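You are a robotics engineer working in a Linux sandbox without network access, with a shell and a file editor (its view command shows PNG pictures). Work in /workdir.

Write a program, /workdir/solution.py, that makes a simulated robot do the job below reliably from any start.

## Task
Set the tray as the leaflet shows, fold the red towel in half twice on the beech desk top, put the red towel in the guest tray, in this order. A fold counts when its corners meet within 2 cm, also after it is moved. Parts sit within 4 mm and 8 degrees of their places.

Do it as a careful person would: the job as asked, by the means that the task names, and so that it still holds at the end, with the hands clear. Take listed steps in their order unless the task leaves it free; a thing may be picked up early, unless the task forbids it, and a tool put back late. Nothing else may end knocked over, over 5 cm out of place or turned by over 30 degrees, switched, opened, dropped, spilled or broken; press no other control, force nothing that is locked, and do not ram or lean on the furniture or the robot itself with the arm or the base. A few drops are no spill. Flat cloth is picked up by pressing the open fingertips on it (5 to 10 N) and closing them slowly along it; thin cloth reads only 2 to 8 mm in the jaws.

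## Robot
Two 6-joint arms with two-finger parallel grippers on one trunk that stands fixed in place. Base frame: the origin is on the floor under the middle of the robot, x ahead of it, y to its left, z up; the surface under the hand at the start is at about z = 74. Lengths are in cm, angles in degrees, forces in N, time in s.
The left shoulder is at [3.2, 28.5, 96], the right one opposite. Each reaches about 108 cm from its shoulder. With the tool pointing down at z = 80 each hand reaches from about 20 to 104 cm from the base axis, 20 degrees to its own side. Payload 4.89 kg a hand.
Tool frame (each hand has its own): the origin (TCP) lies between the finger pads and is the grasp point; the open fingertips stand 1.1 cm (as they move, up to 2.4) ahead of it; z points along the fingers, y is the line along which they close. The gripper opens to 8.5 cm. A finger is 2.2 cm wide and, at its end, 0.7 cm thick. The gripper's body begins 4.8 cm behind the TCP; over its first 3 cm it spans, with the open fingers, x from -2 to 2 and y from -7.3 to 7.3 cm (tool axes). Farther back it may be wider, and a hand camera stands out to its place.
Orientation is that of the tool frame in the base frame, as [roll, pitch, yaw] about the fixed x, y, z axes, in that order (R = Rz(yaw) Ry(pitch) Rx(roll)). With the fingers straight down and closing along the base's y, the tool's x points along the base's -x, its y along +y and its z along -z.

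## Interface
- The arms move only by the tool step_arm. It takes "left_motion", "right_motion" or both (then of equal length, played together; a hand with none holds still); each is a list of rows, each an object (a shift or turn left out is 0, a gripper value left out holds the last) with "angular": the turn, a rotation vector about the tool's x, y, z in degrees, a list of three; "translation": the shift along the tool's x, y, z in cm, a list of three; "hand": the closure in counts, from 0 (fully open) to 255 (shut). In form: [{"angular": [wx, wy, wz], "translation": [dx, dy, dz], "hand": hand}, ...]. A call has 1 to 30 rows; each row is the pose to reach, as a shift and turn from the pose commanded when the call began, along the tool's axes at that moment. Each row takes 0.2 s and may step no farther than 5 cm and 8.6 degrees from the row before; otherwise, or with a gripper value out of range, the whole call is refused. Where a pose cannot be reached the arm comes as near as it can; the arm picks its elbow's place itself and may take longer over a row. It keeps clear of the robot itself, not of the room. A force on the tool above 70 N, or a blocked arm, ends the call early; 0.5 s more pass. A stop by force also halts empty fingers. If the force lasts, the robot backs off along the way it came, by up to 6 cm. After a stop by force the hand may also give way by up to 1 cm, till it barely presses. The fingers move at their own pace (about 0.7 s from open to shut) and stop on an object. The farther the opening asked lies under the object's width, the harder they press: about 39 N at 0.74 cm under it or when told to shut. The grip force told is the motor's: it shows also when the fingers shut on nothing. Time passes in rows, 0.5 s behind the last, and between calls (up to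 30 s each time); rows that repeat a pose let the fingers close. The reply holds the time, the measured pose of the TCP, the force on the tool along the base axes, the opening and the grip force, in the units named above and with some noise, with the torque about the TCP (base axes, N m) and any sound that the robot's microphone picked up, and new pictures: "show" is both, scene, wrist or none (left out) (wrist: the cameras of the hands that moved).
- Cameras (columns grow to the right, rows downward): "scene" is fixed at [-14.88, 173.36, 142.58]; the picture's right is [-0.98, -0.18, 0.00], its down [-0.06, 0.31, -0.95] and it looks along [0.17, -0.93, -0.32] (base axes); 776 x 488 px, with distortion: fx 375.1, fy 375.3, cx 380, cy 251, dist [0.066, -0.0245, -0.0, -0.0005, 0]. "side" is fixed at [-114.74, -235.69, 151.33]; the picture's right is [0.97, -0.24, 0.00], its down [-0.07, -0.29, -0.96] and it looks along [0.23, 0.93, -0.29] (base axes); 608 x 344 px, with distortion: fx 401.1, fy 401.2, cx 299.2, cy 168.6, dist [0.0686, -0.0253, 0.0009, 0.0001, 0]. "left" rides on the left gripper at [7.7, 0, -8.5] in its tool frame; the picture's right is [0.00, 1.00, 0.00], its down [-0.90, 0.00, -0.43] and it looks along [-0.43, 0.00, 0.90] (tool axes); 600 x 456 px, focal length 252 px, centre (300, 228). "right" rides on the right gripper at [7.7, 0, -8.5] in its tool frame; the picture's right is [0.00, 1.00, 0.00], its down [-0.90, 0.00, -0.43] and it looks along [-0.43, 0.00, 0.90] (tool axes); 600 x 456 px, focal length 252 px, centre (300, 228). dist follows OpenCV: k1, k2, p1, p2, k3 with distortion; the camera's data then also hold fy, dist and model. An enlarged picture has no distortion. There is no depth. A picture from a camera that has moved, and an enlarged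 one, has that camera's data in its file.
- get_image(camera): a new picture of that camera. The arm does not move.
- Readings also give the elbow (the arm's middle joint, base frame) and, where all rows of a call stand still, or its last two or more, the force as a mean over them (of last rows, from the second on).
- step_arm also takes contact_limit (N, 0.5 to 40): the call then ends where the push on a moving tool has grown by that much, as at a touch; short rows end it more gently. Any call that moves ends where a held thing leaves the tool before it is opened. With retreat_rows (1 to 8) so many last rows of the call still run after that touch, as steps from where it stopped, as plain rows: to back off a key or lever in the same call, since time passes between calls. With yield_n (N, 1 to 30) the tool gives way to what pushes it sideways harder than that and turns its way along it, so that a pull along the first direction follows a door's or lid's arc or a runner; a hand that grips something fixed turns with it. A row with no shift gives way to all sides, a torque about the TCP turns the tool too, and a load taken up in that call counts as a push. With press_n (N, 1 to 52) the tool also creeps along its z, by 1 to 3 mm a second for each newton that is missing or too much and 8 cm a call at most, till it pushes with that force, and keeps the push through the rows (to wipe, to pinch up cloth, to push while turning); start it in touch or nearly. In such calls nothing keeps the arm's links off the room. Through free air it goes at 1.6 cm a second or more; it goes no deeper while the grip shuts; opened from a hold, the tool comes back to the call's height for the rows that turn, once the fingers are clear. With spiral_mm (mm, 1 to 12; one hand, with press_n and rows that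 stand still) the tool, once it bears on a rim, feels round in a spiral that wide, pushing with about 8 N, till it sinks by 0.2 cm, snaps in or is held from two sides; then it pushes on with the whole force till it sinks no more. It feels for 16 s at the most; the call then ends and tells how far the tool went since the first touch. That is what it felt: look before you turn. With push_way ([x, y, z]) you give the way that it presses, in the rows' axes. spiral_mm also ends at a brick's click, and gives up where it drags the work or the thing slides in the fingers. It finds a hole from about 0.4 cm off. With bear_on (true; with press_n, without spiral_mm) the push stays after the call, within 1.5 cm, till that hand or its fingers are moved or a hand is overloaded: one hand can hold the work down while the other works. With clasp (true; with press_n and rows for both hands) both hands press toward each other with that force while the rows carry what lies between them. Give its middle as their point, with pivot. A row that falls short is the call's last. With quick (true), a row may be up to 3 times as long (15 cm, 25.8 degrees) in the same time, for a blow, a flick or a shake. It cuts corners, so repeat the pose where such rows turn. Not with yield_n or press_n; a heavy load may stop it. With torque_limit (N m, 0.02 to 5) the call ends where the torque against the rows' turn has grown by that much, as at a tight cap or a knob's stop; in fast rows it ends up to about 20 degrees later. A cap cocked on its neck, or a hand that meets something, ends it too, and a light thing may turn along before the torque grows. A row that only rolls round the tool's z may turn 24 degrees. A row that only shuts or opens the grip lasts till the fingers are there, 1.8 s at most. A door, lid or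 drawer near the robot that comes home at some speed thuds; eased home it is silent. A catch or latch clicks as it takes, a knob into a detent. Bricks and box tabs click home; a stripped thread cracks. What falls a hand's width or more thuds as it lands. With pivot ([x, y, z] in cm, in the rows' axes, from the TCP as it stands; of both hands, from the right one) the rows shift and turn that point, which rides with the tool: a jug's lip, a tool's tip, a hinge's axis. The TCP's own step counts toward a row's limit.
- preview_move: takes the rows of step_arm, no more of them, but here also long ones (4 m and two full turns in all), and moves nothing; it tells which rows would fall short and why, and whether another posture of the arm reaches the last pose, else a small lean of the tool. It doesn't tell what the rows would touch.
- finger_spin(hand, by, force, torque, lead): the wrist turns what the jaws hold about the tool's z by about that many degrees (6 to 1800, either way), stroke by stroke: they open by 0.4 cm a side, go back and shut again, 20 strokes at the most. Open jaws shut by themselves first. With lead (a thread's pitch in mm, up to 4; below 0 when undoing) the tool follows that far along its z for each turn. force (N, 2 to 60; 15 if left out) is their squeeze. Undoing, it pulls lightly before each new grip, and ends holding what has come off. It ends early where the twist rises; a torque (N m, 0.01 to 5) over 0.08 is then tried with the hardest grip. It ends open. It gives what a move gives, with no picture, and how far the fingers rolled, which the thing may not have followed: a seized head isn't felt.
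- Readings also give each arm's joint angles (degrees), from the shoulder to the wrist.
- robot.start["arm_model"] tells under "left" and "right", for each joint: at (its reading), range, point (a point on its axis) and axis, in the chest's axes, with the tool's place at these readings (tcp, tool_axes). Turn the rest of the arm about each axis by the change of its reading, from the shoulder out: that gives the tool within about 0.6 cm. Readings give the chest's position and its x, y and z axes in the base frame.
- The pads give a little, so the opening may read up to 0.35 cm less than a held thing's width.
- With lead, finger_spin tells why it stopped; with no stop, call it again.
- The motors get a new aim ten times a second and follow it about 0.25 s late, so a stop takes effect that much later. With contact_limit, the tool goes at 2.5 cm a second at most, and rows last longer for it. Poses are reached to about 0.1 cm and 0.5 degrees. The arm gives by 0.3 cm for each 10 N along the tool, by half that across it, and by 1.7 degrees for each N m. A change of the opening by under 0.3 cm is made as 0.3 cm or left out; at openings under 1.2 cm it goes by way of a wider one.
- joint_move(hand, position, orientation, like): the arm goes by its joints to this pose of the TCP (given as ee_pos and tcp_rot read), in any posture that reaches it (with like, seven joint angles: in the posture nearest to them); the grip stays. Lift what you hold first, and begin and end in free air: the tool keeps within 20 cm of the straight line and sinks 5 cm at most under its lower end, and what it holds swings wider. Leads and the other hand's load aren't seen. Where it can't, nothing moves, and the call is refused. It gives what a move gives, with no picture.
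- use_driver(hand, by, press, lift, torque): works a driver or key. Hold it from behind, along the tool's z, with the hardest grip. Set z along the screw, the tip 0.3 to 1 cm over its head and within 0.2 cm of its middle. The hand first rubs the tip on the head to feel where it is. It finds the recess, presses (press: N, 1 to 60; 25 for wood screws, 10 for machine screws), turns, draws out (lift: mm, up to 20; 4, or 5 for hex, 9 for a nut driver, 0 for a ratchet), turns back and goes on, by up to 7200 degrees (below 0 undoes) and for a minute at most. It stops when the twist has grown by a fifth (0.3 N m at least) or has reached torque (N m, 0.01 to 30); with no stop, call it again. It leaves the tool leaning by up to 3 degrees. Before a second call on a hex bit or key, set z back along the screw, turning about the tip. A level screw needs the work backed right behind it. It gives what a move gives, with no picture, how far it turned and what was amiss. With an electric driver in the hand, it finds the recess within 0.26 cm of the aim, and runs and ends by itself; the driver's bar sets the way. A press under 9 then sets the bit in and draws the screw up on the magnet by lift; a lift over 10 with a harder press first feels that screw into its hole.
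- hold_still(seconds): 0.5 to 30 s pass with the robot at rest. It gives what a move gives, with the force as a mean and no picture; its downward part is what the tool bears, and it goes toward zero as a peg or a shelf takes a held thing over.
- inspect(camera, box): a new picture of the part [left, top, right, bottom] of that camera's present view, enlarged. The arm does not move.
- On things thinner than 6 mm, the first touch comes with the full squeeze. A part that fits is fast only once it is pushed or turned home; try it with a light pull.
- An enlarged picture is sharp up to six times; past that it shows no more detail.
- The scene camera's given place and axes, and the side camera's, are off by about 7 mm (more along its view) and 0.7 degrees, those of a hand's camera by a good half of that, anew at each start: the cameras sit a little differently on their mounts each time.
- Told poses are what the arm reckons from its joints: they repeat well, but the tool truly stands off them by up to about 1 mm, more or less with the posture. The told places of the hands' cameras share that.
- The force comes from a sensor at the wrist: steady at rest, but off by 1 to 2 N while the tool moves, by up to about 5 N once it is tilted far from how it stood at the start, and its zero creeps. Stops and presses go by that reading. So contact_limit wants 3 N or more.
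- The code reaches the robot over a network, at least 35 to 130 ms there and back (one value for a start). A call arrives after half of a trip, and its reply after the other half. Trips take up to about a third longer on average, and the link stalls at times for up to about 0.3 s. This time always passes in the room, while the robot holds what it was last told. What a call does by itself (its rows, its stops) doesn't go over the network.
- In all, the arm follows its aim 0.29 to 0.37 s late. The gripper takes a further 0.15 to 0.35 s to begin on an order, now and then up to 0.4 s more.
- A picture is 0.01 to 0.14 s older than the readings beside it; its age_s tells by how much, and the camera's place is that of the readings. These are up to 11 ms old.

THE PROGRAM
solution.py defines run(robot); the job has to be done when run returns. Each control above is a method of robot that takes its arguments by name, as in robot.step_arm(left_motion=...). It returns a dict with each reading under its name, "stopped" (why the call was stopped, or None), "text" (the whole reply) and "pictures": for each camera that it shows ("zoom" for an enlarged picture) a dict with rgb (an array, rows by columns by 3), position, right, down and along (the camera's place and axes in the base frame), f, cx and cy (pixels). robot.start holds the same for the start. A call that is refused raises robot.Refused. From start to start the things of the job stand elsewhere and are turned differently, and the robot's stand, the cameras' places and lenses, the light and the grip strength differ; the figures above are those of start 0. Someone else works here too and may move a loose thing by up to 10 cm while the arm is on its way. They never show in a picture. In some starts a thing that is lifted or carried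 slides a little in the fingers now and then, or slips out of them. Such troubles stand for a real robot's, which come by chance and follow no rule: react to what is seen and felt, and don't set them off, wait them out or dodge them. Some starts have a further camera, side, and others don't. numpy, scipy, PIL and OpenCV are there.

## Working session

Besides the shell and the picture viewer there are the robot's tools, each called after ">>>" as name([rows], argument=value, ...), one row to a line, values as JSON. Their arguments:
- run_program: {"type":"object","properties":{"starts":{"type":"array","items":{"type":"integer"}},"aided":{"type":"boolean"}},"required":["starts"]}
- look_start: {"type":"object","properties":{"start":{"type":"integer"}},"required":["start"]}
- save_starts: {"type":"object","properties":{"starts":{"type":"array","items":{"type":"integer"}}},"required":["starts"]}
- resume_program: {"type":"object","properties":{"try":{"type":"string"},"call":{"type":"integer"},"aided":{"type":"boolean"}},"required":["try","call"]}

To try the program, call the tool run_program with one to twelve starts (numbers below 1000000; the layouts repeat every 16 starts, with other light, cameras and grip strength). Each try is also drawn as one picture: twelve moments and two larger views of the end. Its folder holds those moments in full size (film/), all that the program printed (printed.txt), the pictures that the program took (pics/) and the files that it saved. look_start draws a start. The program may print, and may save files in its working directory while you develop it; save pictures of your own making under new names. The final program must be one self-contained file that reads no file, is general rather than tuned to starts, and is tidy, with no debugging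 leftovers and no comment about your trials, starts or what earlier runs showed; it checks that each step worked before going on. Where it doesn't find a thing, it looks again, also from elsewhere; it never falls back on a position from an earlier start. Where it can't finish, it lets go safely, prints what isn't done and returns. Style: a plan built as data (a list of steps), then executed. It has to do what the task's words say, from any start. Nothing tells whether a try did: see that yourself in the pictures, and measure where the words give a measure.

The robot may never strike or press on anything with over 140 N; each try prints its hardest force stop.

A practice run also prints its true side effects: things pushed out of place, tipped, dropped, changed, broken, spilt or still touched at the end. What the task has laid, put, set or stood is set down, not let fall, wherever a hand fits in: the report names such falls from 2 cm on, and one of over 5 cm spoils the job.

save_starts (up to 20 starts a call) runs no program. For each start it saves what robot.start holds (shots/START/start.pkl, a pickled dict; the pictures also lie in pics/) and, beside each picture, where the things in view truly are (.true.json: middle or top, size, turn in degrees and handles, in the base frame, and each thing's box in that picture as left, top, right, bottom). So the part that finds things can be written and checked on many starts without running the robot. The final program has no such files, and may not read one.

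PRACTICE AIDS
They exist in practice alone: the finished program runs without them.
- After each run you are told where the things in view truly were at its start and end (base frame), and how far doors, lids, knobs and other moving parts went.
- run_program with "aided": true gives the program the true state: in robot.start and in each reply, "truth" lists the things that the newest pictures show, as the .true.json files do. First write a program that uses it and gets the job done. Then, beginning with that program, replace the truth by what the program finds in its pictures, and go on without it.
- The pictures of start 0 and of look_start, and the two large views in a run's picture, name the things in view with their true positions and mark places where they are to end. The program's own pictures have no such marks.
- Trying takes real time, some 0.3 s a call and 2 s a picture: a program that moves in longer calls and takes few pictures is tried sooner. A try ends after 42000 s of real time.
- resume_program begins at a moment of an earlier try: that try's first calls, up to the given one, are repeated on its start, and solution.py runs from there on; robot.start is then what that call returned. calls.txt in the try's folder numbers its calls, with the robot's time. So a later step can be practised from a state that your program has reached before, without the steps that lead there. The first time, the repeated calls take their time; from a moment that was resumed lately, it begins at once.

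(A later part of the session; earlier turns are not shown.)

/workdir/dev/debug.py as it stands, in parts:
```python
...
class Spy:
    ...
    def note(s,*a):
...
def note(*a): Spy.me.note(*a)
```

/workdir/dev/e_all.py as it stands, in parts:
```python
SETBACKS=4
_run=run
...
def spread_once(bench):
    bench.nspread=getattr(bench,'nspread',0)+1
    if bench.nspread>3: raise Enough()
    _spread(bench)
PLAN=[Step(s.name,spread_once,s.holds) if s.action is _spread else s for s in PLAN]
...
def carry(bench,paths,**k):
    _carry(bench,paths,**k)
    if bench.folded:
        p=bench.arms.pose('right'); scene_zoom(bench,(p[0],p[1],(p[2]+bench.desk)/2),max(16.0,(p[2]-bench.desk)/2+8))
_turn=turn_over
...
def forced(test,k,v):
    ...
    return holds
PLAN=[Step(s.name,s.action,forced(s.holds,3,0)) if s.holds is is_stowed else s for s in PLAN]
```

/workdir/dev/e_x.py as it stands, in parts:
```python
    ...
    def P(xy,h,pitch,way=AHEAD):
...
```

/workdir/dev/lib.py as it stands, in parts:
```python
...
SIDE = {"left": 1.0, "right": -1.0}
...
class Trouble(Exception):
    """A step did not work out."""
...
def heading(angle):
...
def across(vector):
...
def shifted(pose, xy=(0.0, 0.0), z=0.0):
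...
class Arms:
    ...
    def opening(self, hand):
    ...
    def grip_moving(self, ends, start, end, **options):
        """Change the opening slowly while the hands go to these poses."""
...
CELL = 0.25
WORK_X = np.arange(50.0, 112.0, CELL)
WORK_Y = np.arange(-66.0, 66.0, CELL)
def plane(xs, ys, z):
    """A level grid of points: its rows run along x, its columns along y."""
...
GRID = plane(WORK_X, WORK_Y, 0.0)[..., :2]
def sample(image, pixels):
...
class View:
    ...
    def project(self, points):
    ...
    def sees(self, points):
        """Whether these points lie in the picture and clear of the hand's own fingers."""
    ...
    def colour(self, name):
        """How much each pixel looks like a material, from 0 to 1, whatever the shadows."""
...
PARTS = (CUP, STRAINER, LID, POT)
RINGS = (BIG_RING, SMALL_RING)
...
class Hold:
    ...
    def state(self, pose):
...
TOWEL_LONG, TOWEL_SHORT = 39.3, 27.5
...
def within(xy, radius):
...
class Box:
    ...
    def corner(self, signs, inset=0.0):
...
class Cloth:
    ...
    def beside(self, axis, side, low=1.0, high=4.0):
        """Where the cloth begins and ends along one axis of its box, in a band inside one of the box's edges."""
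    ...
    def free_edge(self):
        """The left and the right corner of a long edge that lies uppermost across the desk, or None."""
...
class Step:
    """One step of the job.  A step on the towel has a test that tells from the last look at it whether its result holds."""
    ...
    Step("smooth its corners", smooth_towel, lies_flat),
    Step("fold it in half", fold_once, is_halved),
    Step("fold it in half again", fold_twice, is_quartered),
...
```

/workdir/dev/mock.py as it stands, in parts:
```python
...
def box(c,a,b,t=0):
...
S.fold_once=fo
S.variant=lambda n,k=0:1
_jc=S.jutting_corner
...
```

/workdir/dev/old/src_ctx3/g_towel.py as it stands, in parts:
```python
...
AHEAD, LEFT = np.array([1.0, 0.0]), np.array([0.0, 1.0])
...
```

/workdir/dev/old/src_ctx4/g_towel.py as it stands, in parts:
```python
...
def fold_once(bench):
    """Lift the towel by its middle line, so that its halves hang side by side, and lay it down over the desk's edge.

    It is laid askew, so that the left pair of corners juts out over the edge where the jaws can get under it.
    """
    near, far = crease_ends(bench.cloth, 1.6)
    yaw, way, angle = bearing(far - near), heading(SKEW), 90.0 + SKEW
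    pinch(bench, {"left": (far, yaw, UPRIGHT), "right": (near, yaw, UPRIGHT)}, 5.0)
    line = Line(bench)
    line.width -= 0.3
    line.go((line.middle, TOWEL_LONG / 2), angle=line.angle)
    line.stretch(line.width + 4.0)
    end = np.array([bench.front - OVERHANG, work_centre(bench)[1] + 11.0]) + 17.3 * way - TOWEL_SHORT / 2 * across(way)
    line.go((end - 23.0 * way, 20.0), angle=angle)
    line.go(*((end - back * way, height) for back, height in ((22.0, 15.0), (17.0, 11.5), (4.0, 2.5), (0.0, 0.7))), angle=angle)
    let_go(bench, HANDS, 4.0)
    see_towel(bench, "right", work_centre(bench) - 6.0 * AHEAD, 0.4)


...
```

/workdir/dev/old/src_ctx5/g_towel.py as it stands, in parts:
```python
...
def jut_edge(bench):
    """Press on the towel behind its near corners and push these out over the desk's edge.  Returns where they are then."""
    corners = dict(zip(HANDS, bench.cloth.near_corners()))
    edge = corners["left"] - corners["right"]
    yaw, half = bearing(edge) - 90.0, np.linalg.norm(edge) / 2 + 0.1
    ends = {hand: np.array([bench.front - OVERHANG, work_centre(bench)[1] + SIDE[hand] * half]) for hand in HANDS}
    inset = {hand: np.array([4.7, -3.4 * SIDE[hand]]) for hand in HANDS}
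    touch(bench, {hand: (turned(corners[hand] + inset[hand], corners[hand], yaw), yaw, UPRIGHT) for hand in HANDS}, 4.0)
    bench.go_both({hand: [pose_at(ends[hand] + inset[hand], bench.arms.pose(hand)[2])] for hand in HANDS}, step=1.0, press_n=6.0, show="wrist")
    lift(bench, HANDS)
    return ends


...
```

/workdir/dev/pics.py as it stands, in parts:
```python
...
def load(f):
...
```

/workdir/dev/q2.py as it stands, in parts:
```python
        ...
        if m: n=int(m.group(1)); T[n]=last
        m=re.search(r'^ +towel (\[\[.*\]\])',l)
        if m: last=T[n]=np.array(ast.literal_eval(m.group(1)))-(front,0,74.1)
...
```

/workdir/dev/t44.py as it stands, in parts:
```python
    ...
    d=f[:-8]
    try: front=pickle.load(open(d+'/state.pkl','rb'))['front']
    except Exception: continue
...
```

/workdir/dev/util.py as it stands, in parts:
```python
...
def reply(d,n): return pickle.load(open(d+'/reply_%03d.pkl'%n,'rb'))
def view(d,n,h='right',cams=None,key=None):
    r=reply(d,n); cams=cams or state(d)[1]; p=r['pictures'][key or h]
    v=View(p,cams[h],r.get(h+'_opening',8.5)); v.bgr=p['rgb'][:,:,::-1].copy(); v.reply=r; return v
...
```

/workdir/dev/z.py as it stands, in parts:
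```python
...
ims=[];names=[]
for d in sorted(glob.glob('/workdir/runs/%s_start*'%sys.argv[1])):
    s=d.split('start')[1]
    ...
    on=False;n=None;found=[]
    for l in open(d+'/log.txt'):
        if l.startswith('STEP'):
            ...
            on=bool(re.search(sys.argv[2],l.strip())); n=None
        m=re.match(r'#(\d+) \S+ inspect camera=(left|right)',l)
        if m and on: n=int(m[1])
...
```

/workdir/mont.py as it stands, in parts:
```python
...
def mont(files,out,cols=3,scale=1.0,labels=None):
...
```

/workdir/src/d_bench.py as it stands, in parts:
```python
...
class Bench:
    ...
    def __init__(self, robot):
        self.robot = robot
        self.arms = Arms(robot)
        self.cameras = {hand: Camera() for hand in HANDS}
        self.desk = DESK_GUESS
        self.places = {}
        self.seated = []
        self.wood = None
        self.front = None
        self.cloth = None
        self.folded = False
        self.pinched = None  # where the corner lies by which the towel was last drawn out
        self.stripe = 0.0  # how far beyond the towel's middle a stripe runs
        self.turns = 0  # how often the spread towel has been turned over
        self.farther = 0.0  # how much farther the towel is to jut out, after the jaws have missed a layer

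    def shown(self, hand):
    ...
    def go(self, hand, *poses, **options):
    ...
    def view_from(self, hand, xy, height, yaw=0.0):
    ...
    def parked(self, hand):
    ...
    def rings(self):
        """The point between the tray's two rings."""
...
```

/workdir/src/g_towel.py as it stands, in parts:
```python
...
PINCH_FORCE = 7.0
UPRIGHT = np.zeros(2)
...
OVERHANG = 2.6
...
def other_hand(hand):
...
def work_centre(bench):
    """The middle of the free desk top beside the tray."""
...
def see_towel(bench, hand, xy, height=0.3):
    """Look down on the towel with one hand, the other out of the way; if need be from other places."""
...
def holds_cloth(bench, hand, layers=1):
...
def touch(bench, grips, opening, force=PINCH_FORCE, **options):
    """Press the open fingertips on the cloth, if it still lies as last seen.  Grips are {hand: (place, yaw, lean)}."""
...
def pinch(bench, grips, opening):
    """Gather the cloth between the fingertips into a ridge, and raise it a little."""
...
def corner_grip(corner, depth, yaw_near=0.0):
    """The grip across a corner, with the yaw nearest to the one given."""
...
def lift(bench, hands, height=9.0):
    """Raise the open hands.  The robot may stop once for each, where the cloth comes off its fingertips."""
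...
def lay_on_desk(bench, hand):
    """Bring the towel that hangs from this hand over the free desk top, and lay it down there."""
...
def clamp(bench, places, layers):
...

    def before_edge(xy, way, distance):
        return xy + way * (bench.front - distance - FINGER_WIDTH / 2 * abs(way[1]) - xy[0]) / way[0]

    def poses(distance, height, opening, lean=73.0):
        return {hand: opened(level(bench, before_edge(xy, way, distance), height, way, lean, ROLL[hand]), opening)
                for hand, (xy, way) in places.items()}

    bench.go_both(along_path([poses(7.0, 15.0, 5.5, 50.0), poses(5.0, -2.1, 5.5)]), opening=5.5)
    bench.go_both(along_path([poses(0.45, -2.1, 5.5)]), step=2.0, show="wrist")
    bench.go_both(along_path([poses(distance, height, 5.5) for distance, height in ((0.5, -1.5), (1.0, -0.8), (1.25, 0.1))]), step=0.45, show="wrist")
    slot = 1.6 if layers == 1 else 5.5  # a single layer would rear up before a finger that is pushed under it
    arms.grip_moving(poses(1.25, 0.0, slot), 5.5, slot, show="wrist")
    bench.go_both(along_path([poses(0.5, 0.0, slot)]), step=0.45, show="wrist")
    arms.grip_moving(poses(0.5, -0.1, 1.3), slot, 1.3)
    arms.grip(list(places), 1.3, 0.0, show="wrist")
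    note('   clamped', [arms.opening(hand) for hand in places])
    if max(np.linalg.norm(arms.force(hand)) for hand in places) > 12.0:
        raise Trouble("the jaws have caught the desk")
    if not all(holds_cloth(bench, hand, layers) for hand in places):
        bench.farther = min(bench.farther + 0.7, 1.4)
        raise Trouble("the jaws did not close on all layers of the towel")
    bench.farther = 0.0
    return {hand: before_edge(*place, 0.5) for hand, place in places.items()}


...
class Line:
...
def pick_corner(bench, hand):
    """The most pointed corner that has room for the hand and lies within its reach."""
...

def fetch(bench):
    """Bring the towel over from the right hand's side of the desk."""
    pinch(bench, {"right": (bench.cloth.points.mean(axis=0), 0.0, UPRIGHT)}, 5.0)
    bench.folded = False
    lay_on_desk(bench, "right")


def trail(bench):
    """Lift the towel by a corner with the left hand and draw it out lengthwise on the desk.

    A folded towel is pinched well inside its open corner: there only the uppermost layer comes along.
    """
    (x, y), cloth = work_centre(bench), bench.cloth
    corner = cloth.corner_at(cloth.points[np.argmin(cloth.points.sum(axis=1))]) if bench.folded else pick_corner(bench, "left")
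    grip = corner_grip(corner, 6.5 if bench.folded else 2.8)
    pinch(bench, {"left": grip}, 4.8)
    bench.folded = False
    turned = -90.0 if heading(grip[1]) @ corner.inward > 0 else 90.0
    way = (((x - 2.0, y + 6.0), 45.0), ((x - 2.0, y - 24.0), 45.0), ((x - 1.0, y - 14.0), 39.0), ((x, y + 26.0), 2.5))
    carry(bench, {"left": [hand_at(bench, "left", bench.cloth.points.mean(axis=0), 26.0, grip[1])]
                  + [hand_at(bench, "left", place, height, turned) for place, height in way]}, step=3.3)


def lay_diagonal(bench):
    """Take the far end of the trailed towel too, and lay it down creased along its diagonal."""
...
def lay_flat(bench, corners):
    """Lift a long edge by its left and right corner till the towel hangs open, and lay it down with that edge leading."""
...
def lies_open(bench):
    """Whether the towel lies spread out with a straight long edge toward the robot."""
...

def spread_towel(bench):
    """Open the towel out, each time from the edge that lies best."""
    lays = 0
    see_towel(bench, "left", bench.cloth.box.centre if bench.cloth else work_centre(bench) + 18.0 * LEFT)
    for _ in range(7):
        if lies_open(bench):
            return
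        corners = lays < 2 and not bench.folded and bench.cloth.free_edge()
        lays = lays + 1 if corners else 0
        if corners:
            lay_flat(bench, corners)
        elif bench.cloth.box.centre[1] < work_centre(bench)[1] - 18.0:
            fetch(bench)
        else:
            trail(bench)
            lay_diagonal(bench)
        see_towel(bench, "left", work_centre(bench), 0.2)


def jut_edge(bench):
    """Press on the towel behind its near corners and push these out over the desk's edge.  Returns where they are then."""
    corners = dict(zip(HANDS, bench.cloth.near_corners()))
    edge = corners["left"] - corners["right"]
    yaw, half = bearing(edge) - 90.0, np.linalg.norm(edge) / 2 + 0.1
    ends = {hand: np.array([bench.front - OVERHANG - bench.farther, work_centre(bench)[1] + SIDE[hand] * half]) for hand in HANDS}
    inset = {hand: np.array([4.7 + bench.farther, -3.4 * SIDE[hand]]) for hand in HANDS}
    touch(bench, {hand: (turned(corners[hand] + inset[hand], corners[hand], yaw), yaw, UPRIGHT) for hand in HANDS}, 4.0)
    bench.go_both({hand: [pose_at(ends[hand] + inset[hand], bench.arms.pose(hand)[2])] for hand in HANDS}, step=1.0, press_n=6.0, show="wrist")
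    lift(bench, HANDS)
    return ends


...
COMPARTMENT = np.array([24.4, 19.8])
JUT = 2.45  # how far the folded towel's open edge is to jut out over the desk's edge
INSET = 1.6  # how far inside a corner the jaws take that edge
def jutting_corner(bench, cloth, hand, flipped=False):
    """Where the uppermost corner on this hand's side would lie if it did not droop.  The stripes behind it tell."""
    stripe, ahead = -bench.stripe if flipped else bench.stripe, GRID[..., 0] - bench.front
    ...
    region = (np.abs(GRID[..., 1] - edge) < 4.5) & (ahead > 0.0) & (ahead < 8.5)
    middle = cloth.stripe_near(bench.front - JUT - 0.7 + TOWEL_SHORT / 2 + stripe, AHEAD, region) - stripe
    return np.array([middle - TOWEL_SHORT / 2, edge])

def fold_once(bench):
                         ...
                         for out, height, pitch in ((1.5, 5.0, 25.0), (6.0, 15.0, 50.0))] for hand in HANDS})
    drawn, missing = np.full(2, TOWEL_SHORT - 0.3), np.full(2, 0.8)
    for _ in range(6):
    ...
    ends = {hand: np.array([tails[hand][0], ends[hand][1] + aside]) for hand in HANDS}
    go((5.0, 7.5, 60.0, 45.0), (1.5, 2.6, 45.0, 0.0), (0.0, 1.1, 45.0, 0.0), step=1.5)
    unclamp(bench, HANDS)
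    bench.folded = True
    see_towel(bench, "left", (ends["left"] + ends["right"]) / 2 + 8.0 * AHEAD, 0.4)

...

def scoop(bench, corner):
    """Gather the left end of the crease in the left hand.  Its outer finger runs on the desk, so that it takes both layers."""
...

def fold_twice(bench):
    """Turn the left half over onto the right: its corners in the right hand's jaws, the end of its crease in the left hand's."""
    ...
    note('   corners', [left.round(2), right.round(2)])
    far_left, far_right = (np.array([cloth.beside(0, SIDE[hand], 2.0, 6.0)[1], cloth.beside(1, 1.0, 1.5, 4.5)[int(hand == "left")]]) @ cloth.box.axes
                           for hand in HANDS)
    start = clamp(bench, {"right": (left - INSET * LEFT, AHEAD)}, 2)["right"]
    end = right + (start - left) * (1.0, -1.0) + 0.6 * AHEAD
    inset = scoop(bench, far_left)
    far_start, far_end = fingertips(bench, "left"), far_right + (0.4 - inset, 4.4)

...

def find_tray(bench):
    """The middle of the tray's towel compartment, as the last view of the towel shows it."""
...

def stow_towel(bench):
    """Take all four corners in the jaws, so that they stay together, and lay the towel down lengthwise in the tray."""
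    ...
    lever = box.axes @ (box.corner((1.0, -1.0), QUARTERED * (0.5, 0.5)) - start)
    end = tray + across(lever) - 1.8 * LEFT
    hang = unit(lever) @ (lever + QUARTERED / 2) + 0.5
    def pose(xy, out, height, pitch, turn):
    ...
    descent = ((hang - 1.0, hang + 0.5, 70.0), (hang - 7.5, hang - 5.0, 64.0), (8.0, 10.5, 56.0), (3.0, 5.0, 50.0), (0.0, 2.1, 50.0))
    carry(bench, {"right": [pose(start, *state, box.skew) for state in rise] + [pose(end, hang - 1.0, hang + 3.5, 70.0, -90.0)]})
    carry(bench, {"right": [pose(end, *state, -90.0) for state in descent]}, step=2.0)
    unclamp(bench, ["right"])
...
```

View /workdir/view/a.png

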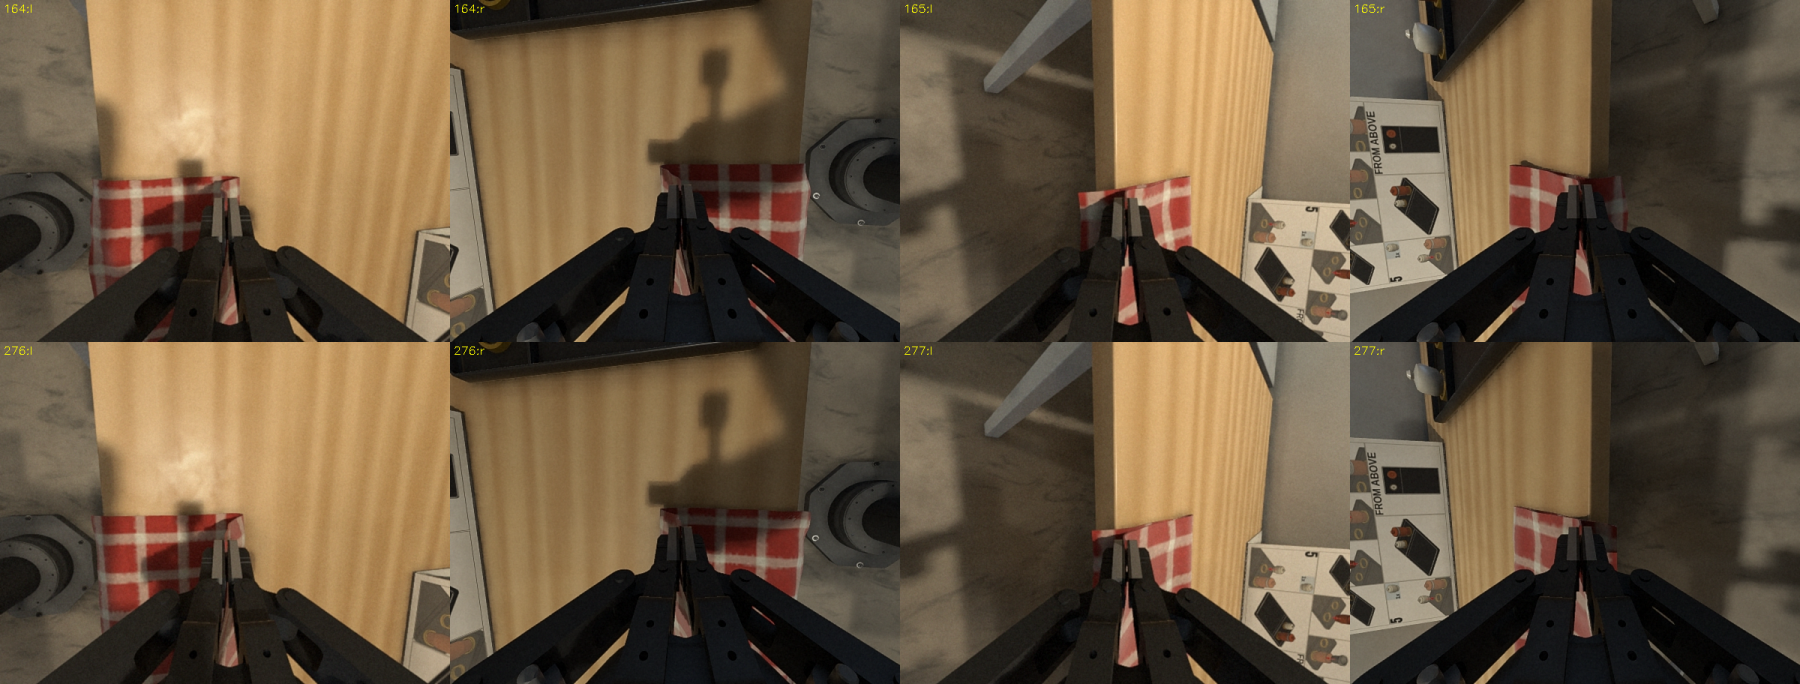

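```bash
cd /workdir/dev && cat > zz.py <<'E'
"""zz.py RUN_start first last cols scale: all hand zooms between two calls"""
from util import *
import re
d='/workdir/runs/'+sys.argv[1]; ims=[];names=[]
for l in open(d+'/log.txt'):
    m=re.match(r'#(\d+) \S+ inspect camera=(left|right)',l)
    if m and int(sys.argv[2])<=int(m[1])<=int(sys.argv[3]):
        ims.append(cv2.resize(reply(d,int(m[1]))['pictures']['zoom']['rgb'][:,:,::-1],(600,456))); names.append('#'+m[1]+m[2][0])
mont(ims,'/workdir/view/a.png',int(sys.argv[4]),float(sys.argv[5]),names)
E
python zz.py 059_start125 305 999 6 0.52; awk '/^#30[5-9]/{f=1} f' ../runs/059_start125/log.txt | grep -v "^#.*step_arm\|towel \[\|TRUTH\|scene" | sed 's/ [0-9]*s inspect camera=/ /; s/ box=.*//; s/  */ /g' | tr '\n' '|' | cut -c1-3000
```

```text
#309 right| folded? share 0.246 [61.1 0.4] [13.7 18.8] -0.8 [14.3 13.3 18.5 19. ] even 0.62| flat? share 0.25 [13.7 18.8]|STEP spread the towel out|#311 left| touch left [59.4 -4.9] changed 0.06| pinched [0.32]|#320 right| touch right [75.9 3.7] changed 0.01| pinched [0.43]| stretched to 33.0|#332 left| touch left [83.9 24.9] changed 0.02| touch right [77. -7.2] changed 0.01| pinched [1.04, 0.49]| stretched to 34.5|#344 left| touch left [82.8 13.7] changed 0.19| pinched [0.43]|#352 right| touch right [71.2 2. ] changed 0.02| pinched [0.35]| stretched to 34.4|#364 left| touch left [ 84.7 -10.7] changed 0.11| pinched [0.29]|#374 right| touch right [70.6 -2.8] changed 0.01| pinched [0.32]| stretched to 38.5|#386 left| touch left [66. 15.3] changed 0.02| touch right [ 81.6 -10.3] changed 0.09| pinched [0.23, 0.29]| stretched to 29.8|#399 left| touch left [84.3 19.1] changed 0.02| touch right [ 83.3 -10.6] changed 0.02| pinched [1.25, 0.41]| stretched to 30.3|#412 left| touch left [84.2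 -8.6] changed 0.06| pinched [0.64]|#421 right| touch right [77.5 -2.8] changed 0.01| pinched [0.32]| stretched to 38.7|#433 left|SETBACK the towel does not lie as it should|STEP spread the towel out|
```

View /workdir/view/a.png

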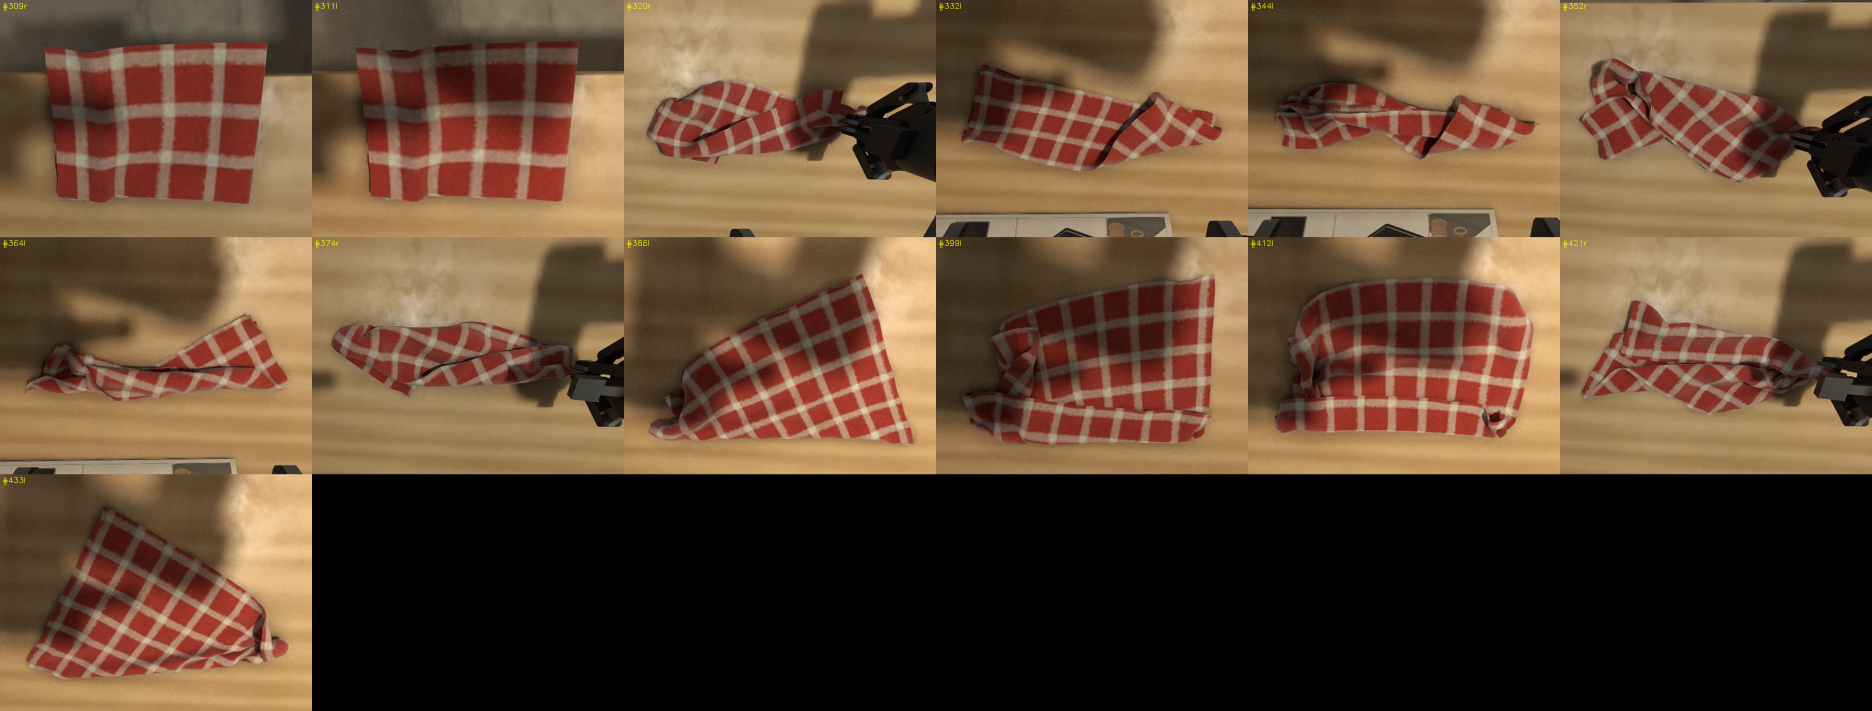

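```bash
cd /workdir && cat > dev/q3.py <<'E'
"""q3.py RUN: per fold attempt: tail drag in fold 1, mismatch after each fold and at the end (aided logs)"""
import re,ast,glob,sys,numpy as np,pickle,itertools
np.set_printoptions(precision=1,suppress=True,floatmode='fixed',sign='+')
f=lambda v:'('+','.join('%+.1f'%x for x in v)+')'
path=lambda p:-np.hypot(p[0],min(p[2],0)) if p[0]<0 else p[0]
A={'F2':[],'END':[],'drag':[]}
for d in sorted(glob.glob('/workdir/runs/%s_start*'%sys.argv[1])):
    front=round(pickle.load(open(d+'/state.pkl','rb'))['front']/5-.46)*5+2.3; last=idx=None; step=''; out=d[-3:]; tail=None
    for l in open(d+'/log.txt'):
        m=re.match(r' +towel (\[\[.*\]\])',l)
        if m: last=np.array(ast.literal_eval(m[1]))-(front,0,74.1)
        if l.startswith('STEP'):
            step=l[5:].strip(); seen=False
            if step=='fold it in half':
                o=np.argsort(last[:,0]); t=sorted(o[:2],key=lambda j:-last[j,1]); b=sorted(o[2:],key=lambda j:-last[j,1]); idx=dict(Lt=t[0],Rt=t[1],Lb=b[0],Rb=b[1]); out+='\n   '
            if step.startswith('spread'): idx=None
        if 'SETBACK' in l: out+=' SETBACK(%s: %s)'%(step[:20],l[8:48].strip())
        if not idx: continue
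        C={k:last[j] for k,j in idx.items()}
        if 'clamped' in l and step=='fold it in half': out+='grip %.1f %.1f'%(C['Lt'][0],C['Rt'][0])
        if ' tails ' in l: tail=[path(C['Lb']),path(C['Rb'])]
        if 'scooped' in l: out+=' sc'+l.split()[-1]
        if 'folded?' in l and not seen:
            seen=True; sz=re.findall(r'\[([^\]]*)\]',l)[-1].split(); ev=l.split()[-1]
            if step=='fold it in half':
                dr=np.array([path(C['Lb']),path(C['Rb'])])-tail; A['drag']+=list(dr)
                out+=' F1 drag%s t-b L%s R%s'%(f(dr),*(f([path(C[s+'t'])-path(C[s+'b']),C[s+'t'][1]-C[s+'b'][1]]) for s in 'LR'))
            else:
                k='F2' if 'again' in step else 'END'; P=np.array([[path(C[n]) if k=='F2' else C[n][0],C[n][1]] for n in ('Rb','Rt','Lt','Lb')]); A[k].append(P[1:]-P[0])
                out+=' | %s %.1f %s'%(k,np.linalg.norm(last[:,None]-last[None],axis=-1).max(),''.join(f(p) for p in P[1:]-P[0]))
            out+=' [%s]%s'%(' '.join(sz),ev[1:])
    print(out.replace('\n   ',' ',1))
for k in ('F2','END'): a=np.array(A[k]); print(k,'median Rt,Lt,Lb - Rb',np.median(a,0).ravel(),'sd',a.std(0).ravel())
print('drag',np.percentile(A['drag'],(0,10,50,90,100)))
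E
python dev/q3.py 059
```

```text
124 grip -2.0 -2.5 F1 drag(-0.1,-0.7) t-b L(+0.5,+0.2) R(+0.1,+0.3) [13.5 12.7 40. 39.3].63 sc0.36 | F2 2.1 (+0.1,+0.2)(+0.6,-1.1)(+0.2,-0.9) [14.1 13.5 19.5 19.4].65 | END 1.2 (+0.2,-0.7)(-0.6,-1.0)(-0.4,-1.0) [20.2 19.4 14.8 15.7].62
125 grip -2.2 -2.5 F1 drag(-0.7,-1.2) t-b L(+0.6,-0.3) R(+0.5,+0.3) [12.8 12. 39.5 39.2].62 SETBACK(fold it in half: the towel does not lie as it should)
   grip -2.2 -2.5 F1 drag(+0.0,-0.5) t-b L(+0.1,-0.3) R(-0.1,-0.3) [13.1 13. 39.8 39.3].62 sc0.52 | F2 1.4 (-0.0,-0.3)(-0.2,+0.1)(-0.2,-0.6) [14.1 13.3 18.3 19.].62 SETBACK(fold it in half agai: the towel does not lie as it should) SETBACK(spread the towel out: the towel does not lie as it should)
126 grip -2.5 -1.2 F1 drag(-0.5,-0.5) t-b L(+0.3,-0.5) R(+1.2,+0.2) [13.5 13.2 40.1 39.5].63 sc0.64 | F2 2.0 (+1.0,-0.3)(+0.4,-0.6)(+0.2,-0.8) [14. 13.7 19.5 19.6].63 | END 1.2 (-0.6,-1.0)(-0.6,-0.7)(-0.6,-0.4) [20.2 20.1 14.6 15.4].58
127 grip -2.6 -2.4 F1 drag(-0.1,-0.3) t-b L(-0.1,-0.5) R(-0.2,-0.1) [13.5 13. 39.5 39.2].62 sc0.47 | F2 2.2 (-0.2,-0.3)(-0.0,-0.3)(-0.0,-0.7) [13.6 13.2 19.1 19.2].64 | END 1.0 (-0.2,-0.2)(-0.2,-0.8)(-0.3,-0.8) [20. 19.7 14. 14.9].62 SETBACK(lay it in the tray: the towel does not lie as it should)
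   grip -2.4 -1.6 F1 drag(-0.6,-2.8) t-b L(+0.0,-0.5) R(+3.3,-0.8) [12.5 11. 39. 39.5].64 SETBACK(fold it in half: the towel does not lie as it should) SETBACK(spread the towel out: the hands were stopped: stopped in row 3)
128 grip -1.9 -2.0 F1 drag(-0.7,-0.5) t-b L(+0.6,-0.2) R(+0.2,+0.4) [13.5 13.1 39.7 39.2].63 sc0.41 | F2 2.0 (+0.2,+0.4)(+0.5,-0.5)(-0.0,-0.5) [14. 13.5 19.5 19.8].64 | END 0.7 (+0.3,-0.3)(-0.1,-0.6)(-0.1,-0.5) [20.3 20. 14.5 15.2].60 SETBACK(lay it in the tray: the towel does not lie as it should)
   grip -2.1 -2.1 F1 drag(-0.5,-0.5) t-b L(+0.4,-0.3) R(+0.1,+0.1) [13. 13. 39.6 39.4].64 sc0.44 | F2 2.4 (-0.0,-0.2)(+0.3,-0.1)(+0.4,-0.6) [14. 13.3 18.9 19.6].62 | END 1.0 (-0.2,-0.3)(-0.3,-0.7)(-0.2,-0.7) [20.2 19.8 14.5 15.3].59
129 grip -2.5 -2.6 F1 drag(-0.3,-0.4) t-b L(-0.0,-0.4) R(-0.1,+0.3) [13.3 13.3 39.5 39.5].63 sc0.24 sc0.43 | F2 2.0 (-0.0,+0.2)(-0.2,+0.4)(+0.0,+0.0) [13.5 13.3 19.1 19.1].65 | END 0.9 (+0.1,-0.2)(+0.1,-0.3)(+0.1,-0.5) [19.8 19.8 14.2 14.5].61
130 grip -2.6 -2.6 F1 drag(-0.7,-0.2) t-b L(-0.1,-0.1) R(-0.6,+0.5) [13.3 13.2 40. 39.1].62 sc0.45 | F2 2.3 (-0.4,+0.2)(-0.6,-0.3)(-0.8,-0.5) [13.8 13.7 19.3 19.4].63 | END 1.2 (+0.0,+0.3)(-0.4,+0.7)(-0.3,+0.8) [20.1 19.6 14.6 15.3].61 SETBACK(lay it in the tray: the towel does not lie as it should)
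   grip -1.8 -2.4 F1 drag(+0.0,-0.3) t-b L(+0.3,-0.5) R(+0.1,+0.0) [13.3 13. 39.8 39.3].61 sc0.61 | F2 1.5 (+0.2,+0.0)(+0.3,+0.6)(-0.3,-0.1) [13.9 13.5 19.2 19.2].64 | END 1.0 (-0.2,-0.2)(+0.3,-0.7)(+0.3,-0.1) [20. 19.8 14.5 15.].59
131 grip -2.1 -2.3 F1 drag(-0.3,-0.5) t-b L(+0.3,-0.1) R(+0.4,+0.6) [13. 12.7 39.5 39.5].65 sc0.47 | F2 2.2 (+0.3,+0.4)(+0.5,+0.3)(+0.2,+0.1) [14.2 13.5 19.2 18.9].63 | END 1.1 (+0.4,-0.7)(+0.2,-0.9)(+0.4,-0.8) [19.6 19.1 14.6 15.6].60
132 grip -2.5 -2.5 F1 drag(-0.5,-0.6) t-b L(+0.4,+0.2) R(+0.3,+0.2) [12.8 12.5 39.5 39.].63 sc0.36 | F2 2.3 (+0.1,+0.2)(+0.5,+0.2)(+0.3,+0.1) [13.8 13.3 19. 19.].63 | END 1.2 (+0.0,-0.1)(-0.1,-0.5)(+0.3,-0.5) [19.9 19. 14.6 14.2].60
133 grip -2.3 -2.2 F1 drag(-0.5,-0.6) t-b L(+0.4,-0.4) R(-0.2,-0.1) [13.2 13.1 39.8 39.].64 sc0.86 | F2 1.9 (-0.1,-0.2)(-0.1,-0.4)(-0.2,-0.7) [14. 13.7 19.3 19.6].64 | END 0.9 (-0.1,-0.3)(-0.1,-0.6)(+0.0,-0.4) [20.2 20. 14.5 15.1].61
134 SETBACK(spread the towel out: the towel is not in the left hand) grip -2.6 -2.8 F1 drag(-0.6,-0.3) t-b L(+0.2,-0.1) R(-0.2,+0.3) [12.9 13.2 39.7 39.3].65 sc0.32 sc0.45 | F2 2.5 (-0.0,+0.2)(-0.1,-1.0)(-0.2,-1.2) [14. 13.9 19.3 19.5].57 | END 1.2 (+0.3,-0.1)(-0.8,+0.1)(-0.5,+0.0) [20.3 19.9 14.3 14.5].57
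135 grip -1.9 -2.5 F1 drag(-0.1,-0.3) t-b L(+0.5,-0.1) R(+0.1,+0.1) [13.2 13.5 39.8 39.5].61 sc0.64 | F2 1.7 (+0.1,+0.0)(+0.9,-0.4)(+0.6,-0.9) [14. 13.7 19.3 19.7].64 | END 1.6 (+0.0,-0.2)(-0.6,-1.3)(-0.8,-1.1) [19.3 19.5 14.4 15.6].61
F2 median Rt,Lt,Lb - Rb [+0.0 +0.1 +0.3 -0.3 -0.0 -0.6] sd [+0.3 +0.2 +0.4 +0.5 +0.3 +0.4]
END median Rt,Lt,Lb - Rb [+0.0 -0.2 -0.2 -0.7 -0.2 -0.5] sd [+0.3 +0.3 +0.3 +0.5 +0.4 +0.5]
drag [-2.8 -0.7 -0.5 -0.1 +0.0]
```

```bash
cd /workdir && python dev/q1.py 059 | grep -o "== 059_start...\|ALL.*Lb([^)]*)" | grep "==\|@(-" | tr '\n' ' ' | sed 's/== /\n/g' | cut -c1-330
```

```text
059_start124 ALL 2.1 @(-2.0,-9.1,-1.6) Rt(-0.5,+0.2,+1.4) Lt(+0.0,-1.1,+1.6) Lb(-0.4,-0.9,+1.8) 
059_start125 ALL 1.4 @(-2.2,-8.8,-0.9) Rt(-0.2,-0.3,+1.1) Lt(-0.4,+0.1,+1.2) Lb(-0.4,-0.6,+1.2) ALL 1.4 @(-2.2,-8.8,-0.9) Rt(-0.2,-0.3,+1.1) Lt(-0.4,+0.1,+1.2) Lb(-0.4,-0.6,+1.2) 
059_start126 ALL 2.0 @(-1.9,-8.7,-0.9) Rt(+0.8,-0.3,+1.1) Lt(+0.2,-0.6,+1.2) Lb(+0.0,-0.8,+1.8) 
059_start127 ALL 2.2 @(-1.5,-9.4,-1.6) Rt(-0.9,-0.3,+1.2) Lt(-0.7,-0.3,+1.7) Lb(-0.7,-0.7,+2.0) 
059_start128 ALL 2.0 @(-2.0,-8.7,-1.3) Rt(-0.2,+0.4,+1.4) Lt(+0.1,-0.5,+1.4) Lb(-0.4,-0.5,+1.9) ALL 2.4 @(-2.0,-8.8,-1.3) Rt(-0.4,-0.2,+1.4) Lt(-0.1,-0.1,+1.6) Lb(+0.0,-0.6,+2.3) 
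059_start129 ALL 2.0 @(-2.4,-9.5,-1.0) Rt(-0.2,+0.2,+0.6) Lt(-0.4,+0.4,+1.9) Lb(-0.2,+0.0,+1.9) 
059_start130 ALL 2.3 @(-1.8,-8.9,-1.1) Rt(-0.6,+0.2,+0.3) Lt(-0.9,-0.3,+0.6) Lb(-1.1,-0.5,+1.9) ALL 1.5 @(-2.2,-9.3,-0.8) Rt(+0.1,+0.0,+0.3) Lt(+0.2,+0.6,+0.6) Lb(-0.4,-0.1,+1.4) 
059_start131 ALL 2.2 @(-2.5,-9.7,-1.5) Rt(-0.1,+0.4,+1.0) Lt(+0.1,+0.3,+1.3) Lb(-0.2,+0.1,+2.2) 
059_start132 ALL 2.3 @(-2.8,-9.6,-1.3) Rt(+0.0,+0.2,+0.2) Lt(+0.2,+0.2,+1.3) Lb(+0.0,+0.1,+2.3) 
059_start133 ALL 1.9 @(-1.9,-8.8,-1.1) Rt(-0.4,-0.2,+1.1) Lt(-0.4,-0.4,+1.6) Lb(-0.5,-0.7,+1.7) 
059_start134 ALL 2.5 @(-2.4,-8.5,-1.4) Rt(-0.4,+0.2,+1.3) Lt(-0.5,-1.0,+1.0) Lb(-0.6,-1.2,+2.1) 
059_start135 ALL 1.7 @(-2.2,-9.2,-0.5) Rt(+0.0,+0.0,+0.5) Lt(+0.8,-0.4,+1.1) Lb(+0.5,-0.9,+1.3) 
```

```bash
cd /workdir && python - <<'E'
p='src/g_towel.py'; s=open(p).read()
def rep(a,b,n=1):
    global s
    assert s.count(a)==n,(s.count(a),a)
    s=s.replace(a,b)
def between(a,b,new):
    global s
    i=s.index(a); j=s.index(b,i); s=s[:i]+new+s[j:]
between("def fetch(bench):","    turned = -90.0",'''def shake_out(bench):
    """Lift the towel by the uppermost layer in its middle, so that its folds fall open, and lay it on the free desk top."""
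    depth = ndimage.distance_transform_edt(bench.cloth.mask & (GRID[..., 0] > bench.front)) * CELL
    depth -= 0.1 * np.linalg.norm(GRID - bench.cloth.points.mean(axis=0), axis=-1)
    xy = GRID[np.unravel_index(np.argmax(depth), depth.shape)]
    hand = "right" if xy[1] < work_centre(bench)[1] - 14.0 else "left"
    bench.go(other_hand(hand), bench.parked(other_hand(hand)))
    pinch(bench, {hand: (xy, 0.0, UPRIGHT)}, 5.0)
    lay_on_desk(bench, hand)


def trail(bench):
    """Lift the towel by a corner with the left hand and draw it out lengthwise on the desk."""
    (x, y), corner = work_centre(bench), pick_corner(bench, "left")
    grip = corner_grip(corner, 2.8)
    pinch(bench, {"left": grip}, 4.8)
''')
rep('''    turned = -90.0 if heading(grip[1]) @ corner.inward > 0 else 90.0
''','''    yaw = -90.0 if heading(grip[1]) @ corner.inward > 0 else 90.0
''')
rep('place, height, turned) for place','place, height, yaw) for place')
between("def spread_towel(bench):","def jut_edge(bench):",'''def spread_towel(bench):
    """Open the towel out, each time from the edge that lies best.  A towel that was handled before is shaken out first."""
    lays, muddled = 0, bench.cloth is not None
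    see_towel(bench, "left", bench.cloth.box.centre if muddled else work_centre(bench) + 18.0 * LEFT)
    for _ in range(8):
        if muddled or bench.cloth.box.centre[1] < work_centre(bench)[1] - 18.0:
            shake_out(bench)
            lays, muddled = 0, False
        elif lies_open(bench):
            return
        elif lays < 2 and bench.cloth.free_edge():
            lay_flat(bench, bench.cloth.free_edge())
            lays += 1
        else:
            trail(bench)
            lay_diagonal(bench)
            lays = 0
        see_towel(bench, "left", work_centre(bench), 0.2)


''')
rep('''    bench.folded = True
''','')
rep("JUT = 2.45 ","JUT = 2.15 ")
rep("np.full(2, TOWEL_SHORT - 0.3), np.full(2, 0.8)","np.full(2, TOWEL_SHORT), np.full(2, 0.8)")
rep("bench.front - JUT - 0.7 + TOWEL_SHORT","bench.front - JUT - 0.9 + TOWEL_SHORT")
rep("go((5.0, 7.5, 60.0, 45.0), (1.5, 2.6","go((12.0, 13.0, 78.0, 85.0), (5.0, 8.3, 60.0, 45.0), (1.5, 2.6")
between("def scoop(bench, corner):","def fold_twice",'''def scoop(bench, edge):
    """Gather the halved towel's left edge in the left hand.  Its outer finger runs on the desk, so that it takes both layers."""
    arms = bench.arms
    for lean in (3.0, 4.5, 6.0):
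        touch(bench, {"left": (edge - 1.3 * LEFT, 0.0, -lean * LEFT)}, 4.0)
        arms.grip_moving({"left": shifted(arms.pose("left"), -1.35 * LEFT)}, 4.0, 1.3, press_n=PINCH_FORCE)
        arms.grip(["left"], 1.3, 0.0, press_n=PINCH_FORCE)
        note('   scooped', arms.opening("left"))
        if holds_cloth(bench, "left", 4):
            return
        arms.grip_moving({"left": shifted(arms.pose("left"), 1.35 * LEFT)}, 0.9, 4.0, press_n=PINCH_FORCE)
        lift(bench, ["left"], 4.0)
    raise Trouble("the left hand does not get both layers")


''')
rep("cloth.beside(0, SIDE[hand], 2.0, 6.0)[1], cloth","cloth.beside(0, SIDE[hand], 2.0, 6.0)[1] - 1.4, cloth")
rep("(1.0, -1.0) + 0.6 * AHEAD","(1.0, -1.0) + (0.2, 0.25)")
rep("    inset = scoop(bench, far_left)\n","    scoop(bench, far_left)\n")
rep("far_right + (0.4 - inset, 4.4)","far_right + (0.6, 4.5)")
rep('''    if not all(holds_cloth(bench, hand, layers) for hand in places):
        bench.farther = min(bench.farther + 0.7, 1.4)
        raise Trouble("the jaws did not close on all layers of the towel")
    bench.farther = 0.0
''','''    if not all(holds_cloth(bench, hand, layers) for hand in places):
        raise Trouble("the jaws did not close on all layers of the towel")
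''')
rep("bench.front - OVERHANG - bench.farther,","bench.front - OVERHANG,")
rep("np.array([4.7 + bench.farther, -3.4","np.array([4.7, -3.4")
between("def find_tray(bench):","def stow_towel",'''def compartment(bench, view, guess):
    """The middle of the tray's dark towel compartment in a view, and how well its outline fits there."""
    grid = plane(WORK_X, WORK_Y, bench.desk + 1.8)
    dark = np.where(view.sees(grid), 1.0 - sample(view.colour("wood"), view.project(grid)), 0.5).astype(np.float32)
    x, y = np.meshgrid(np.arange(-60, 61) * CELL, np.arange(-60, 61) * CELL, indexing="ij")
    outside = np.maximum(-x - 12.85, np.abs(y) - 10.5)
    kernel = np.where((np.abs(outside) < 1.3) & (x < 10.0), -np.sign(outside), 0.0)
    score = cv2.filter2D(dark, -1, (kernel / np.sum(kernel > 0)).astype(np.float32)) * within(guess, 12.0)
    return GRID[np.unravel_index(np.argmax(score), score.shape)], score.max()


def see_tray(bench):
    """The middle of the towel compartment, as the last view of the towel shows it, or else a view from above it."""
    guess = bench.rings() - 18.1 * AHEAD
    centre, score = compartment(bench, bench.cloth.view, guess)
    note('   tray', centre, 'guess', guess.round(1), 'score %.2f' % score)
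    if score < 0.5:
        centre, score = compartment(bench, bench.view_from("right", guess, 38.0), guess)
    if score < 0.5:
        raise Trouble("the tray is not to be seen")
    for shape in RINGS + PARTS:
        bench.places[shape] = bench.places[shape] + np.append(centre - guess, 0.0)
    return centre


''')
rep("end = tray + across(lever) - 1.8 * LEFT","end = tray + across(lever) + (0.4, -1.2)")
rep("70.0, -90.0)]})","70.0, -87.0)]})")
rep("pose(end, *state, -90.0)","pose(end, *state, -87.0)")
open(p,'w').write(s)
p='src/d_bench.py'; s=open(p).read()
rep('''        self.folded = False
''','')
rep('''        self.farther = 0.0  # how much farther the towel is to jut out, after the jaws have missed a layer
''','')
open(p,'w').write(s)
p='dev/e_all.py'; s=open(p).read()
rep("    if bench.folded:\n","    if False:\n")
rep("bench.nspread>3","bench.nspread>4")
rep("SETBACKS=4","SETBACKS=5")
rep("PLAN=[Step(s.name,s.action,forced(s.holds,3,0)) if s.holds is is_stowed else s for s in PLAN]",
"PLAN=[Step(s.name,s.action,forced(s.holds,5,0)) if s.holds is is_quartered else Step(s.name,s.action,forced(s.holds,5,1)) if s.holds is is_halved else s for s in PLAN]")
open(p,'w').write(s)
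E
grep -n "farther\|\.folded" src/*.py; python build.py dev/e_all.py && sed -i 's/S.variant=lambda n,k=0:1/S.variant=lambda n,k=0:4/; s/F-2.45/F-2.15/' dev/mock.py && python dev/mock.py 57.3 -45 1
```

```text
spread the towel out True 78
smooth its corners True 119
fold it in half True 166
fold it in half again True 208
  joint right (np.float64(1.7), 3, [50.9, -9.7, 75.1]) 96 quart
  joint right (np.float64(4.4), 3, [52.4, -9.2, 75.1]) 97 quart
  !! right [58.8 -0.4 97.9] 140 [46. -2.] 34.2 stage quart
  !! right [ 59.2   0.2 100.3] 142 [44. -6.] 31.5 stage quart
lay it in the tray True 243
[-1.  1.] [-0.47  0.47 -0.74]
[-1. -1.] [-0.47 -0.47 -0.74]
[ 1. -1.] [ 0.47 -0.47 -0.74]
[1. 1.] [ 0.47  0.47 -0.74]
```

```bash
cd /workdir && sed -i 's/poses(5.0, -2.1, 5.5)/poses(4.2, -2.1, 5.5)/' src/g_towel.py && python build.py dev/e_all.py && python dev/mock.py 57.3 -45 1 | grep -v "^\[" && python dev/mock.py 62.3 -30.5 2 | grep -v "^\["
```

```text
spread the towel out True 78
smooth its corners True 118
fold it in half True 166
fold it in half again True 207
  joint right (np.float64(3.2), 3, [51.7, -9.4, 75.1]) 96 quart
  !! right [58.8 -0.4 97.9] 140 [46. -2.] 34.2 stage quart
  !! right [ 59.2   0.2 100.3] 142 [44. -6.] 31.5 stage quart
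lay it in the tray False 242
spread the towel out True 78
smooth its corners True 118
fold it in half True 166
fold it in half again True 207
  !! right [63.8 -0.4 97.9] 140 [46. -2.] 30.8 stage quart
  !! right [ 64.2   0.2 100.3] 142 [44. -5.] 28.2 stage quart
lay it in the tray True 240
```

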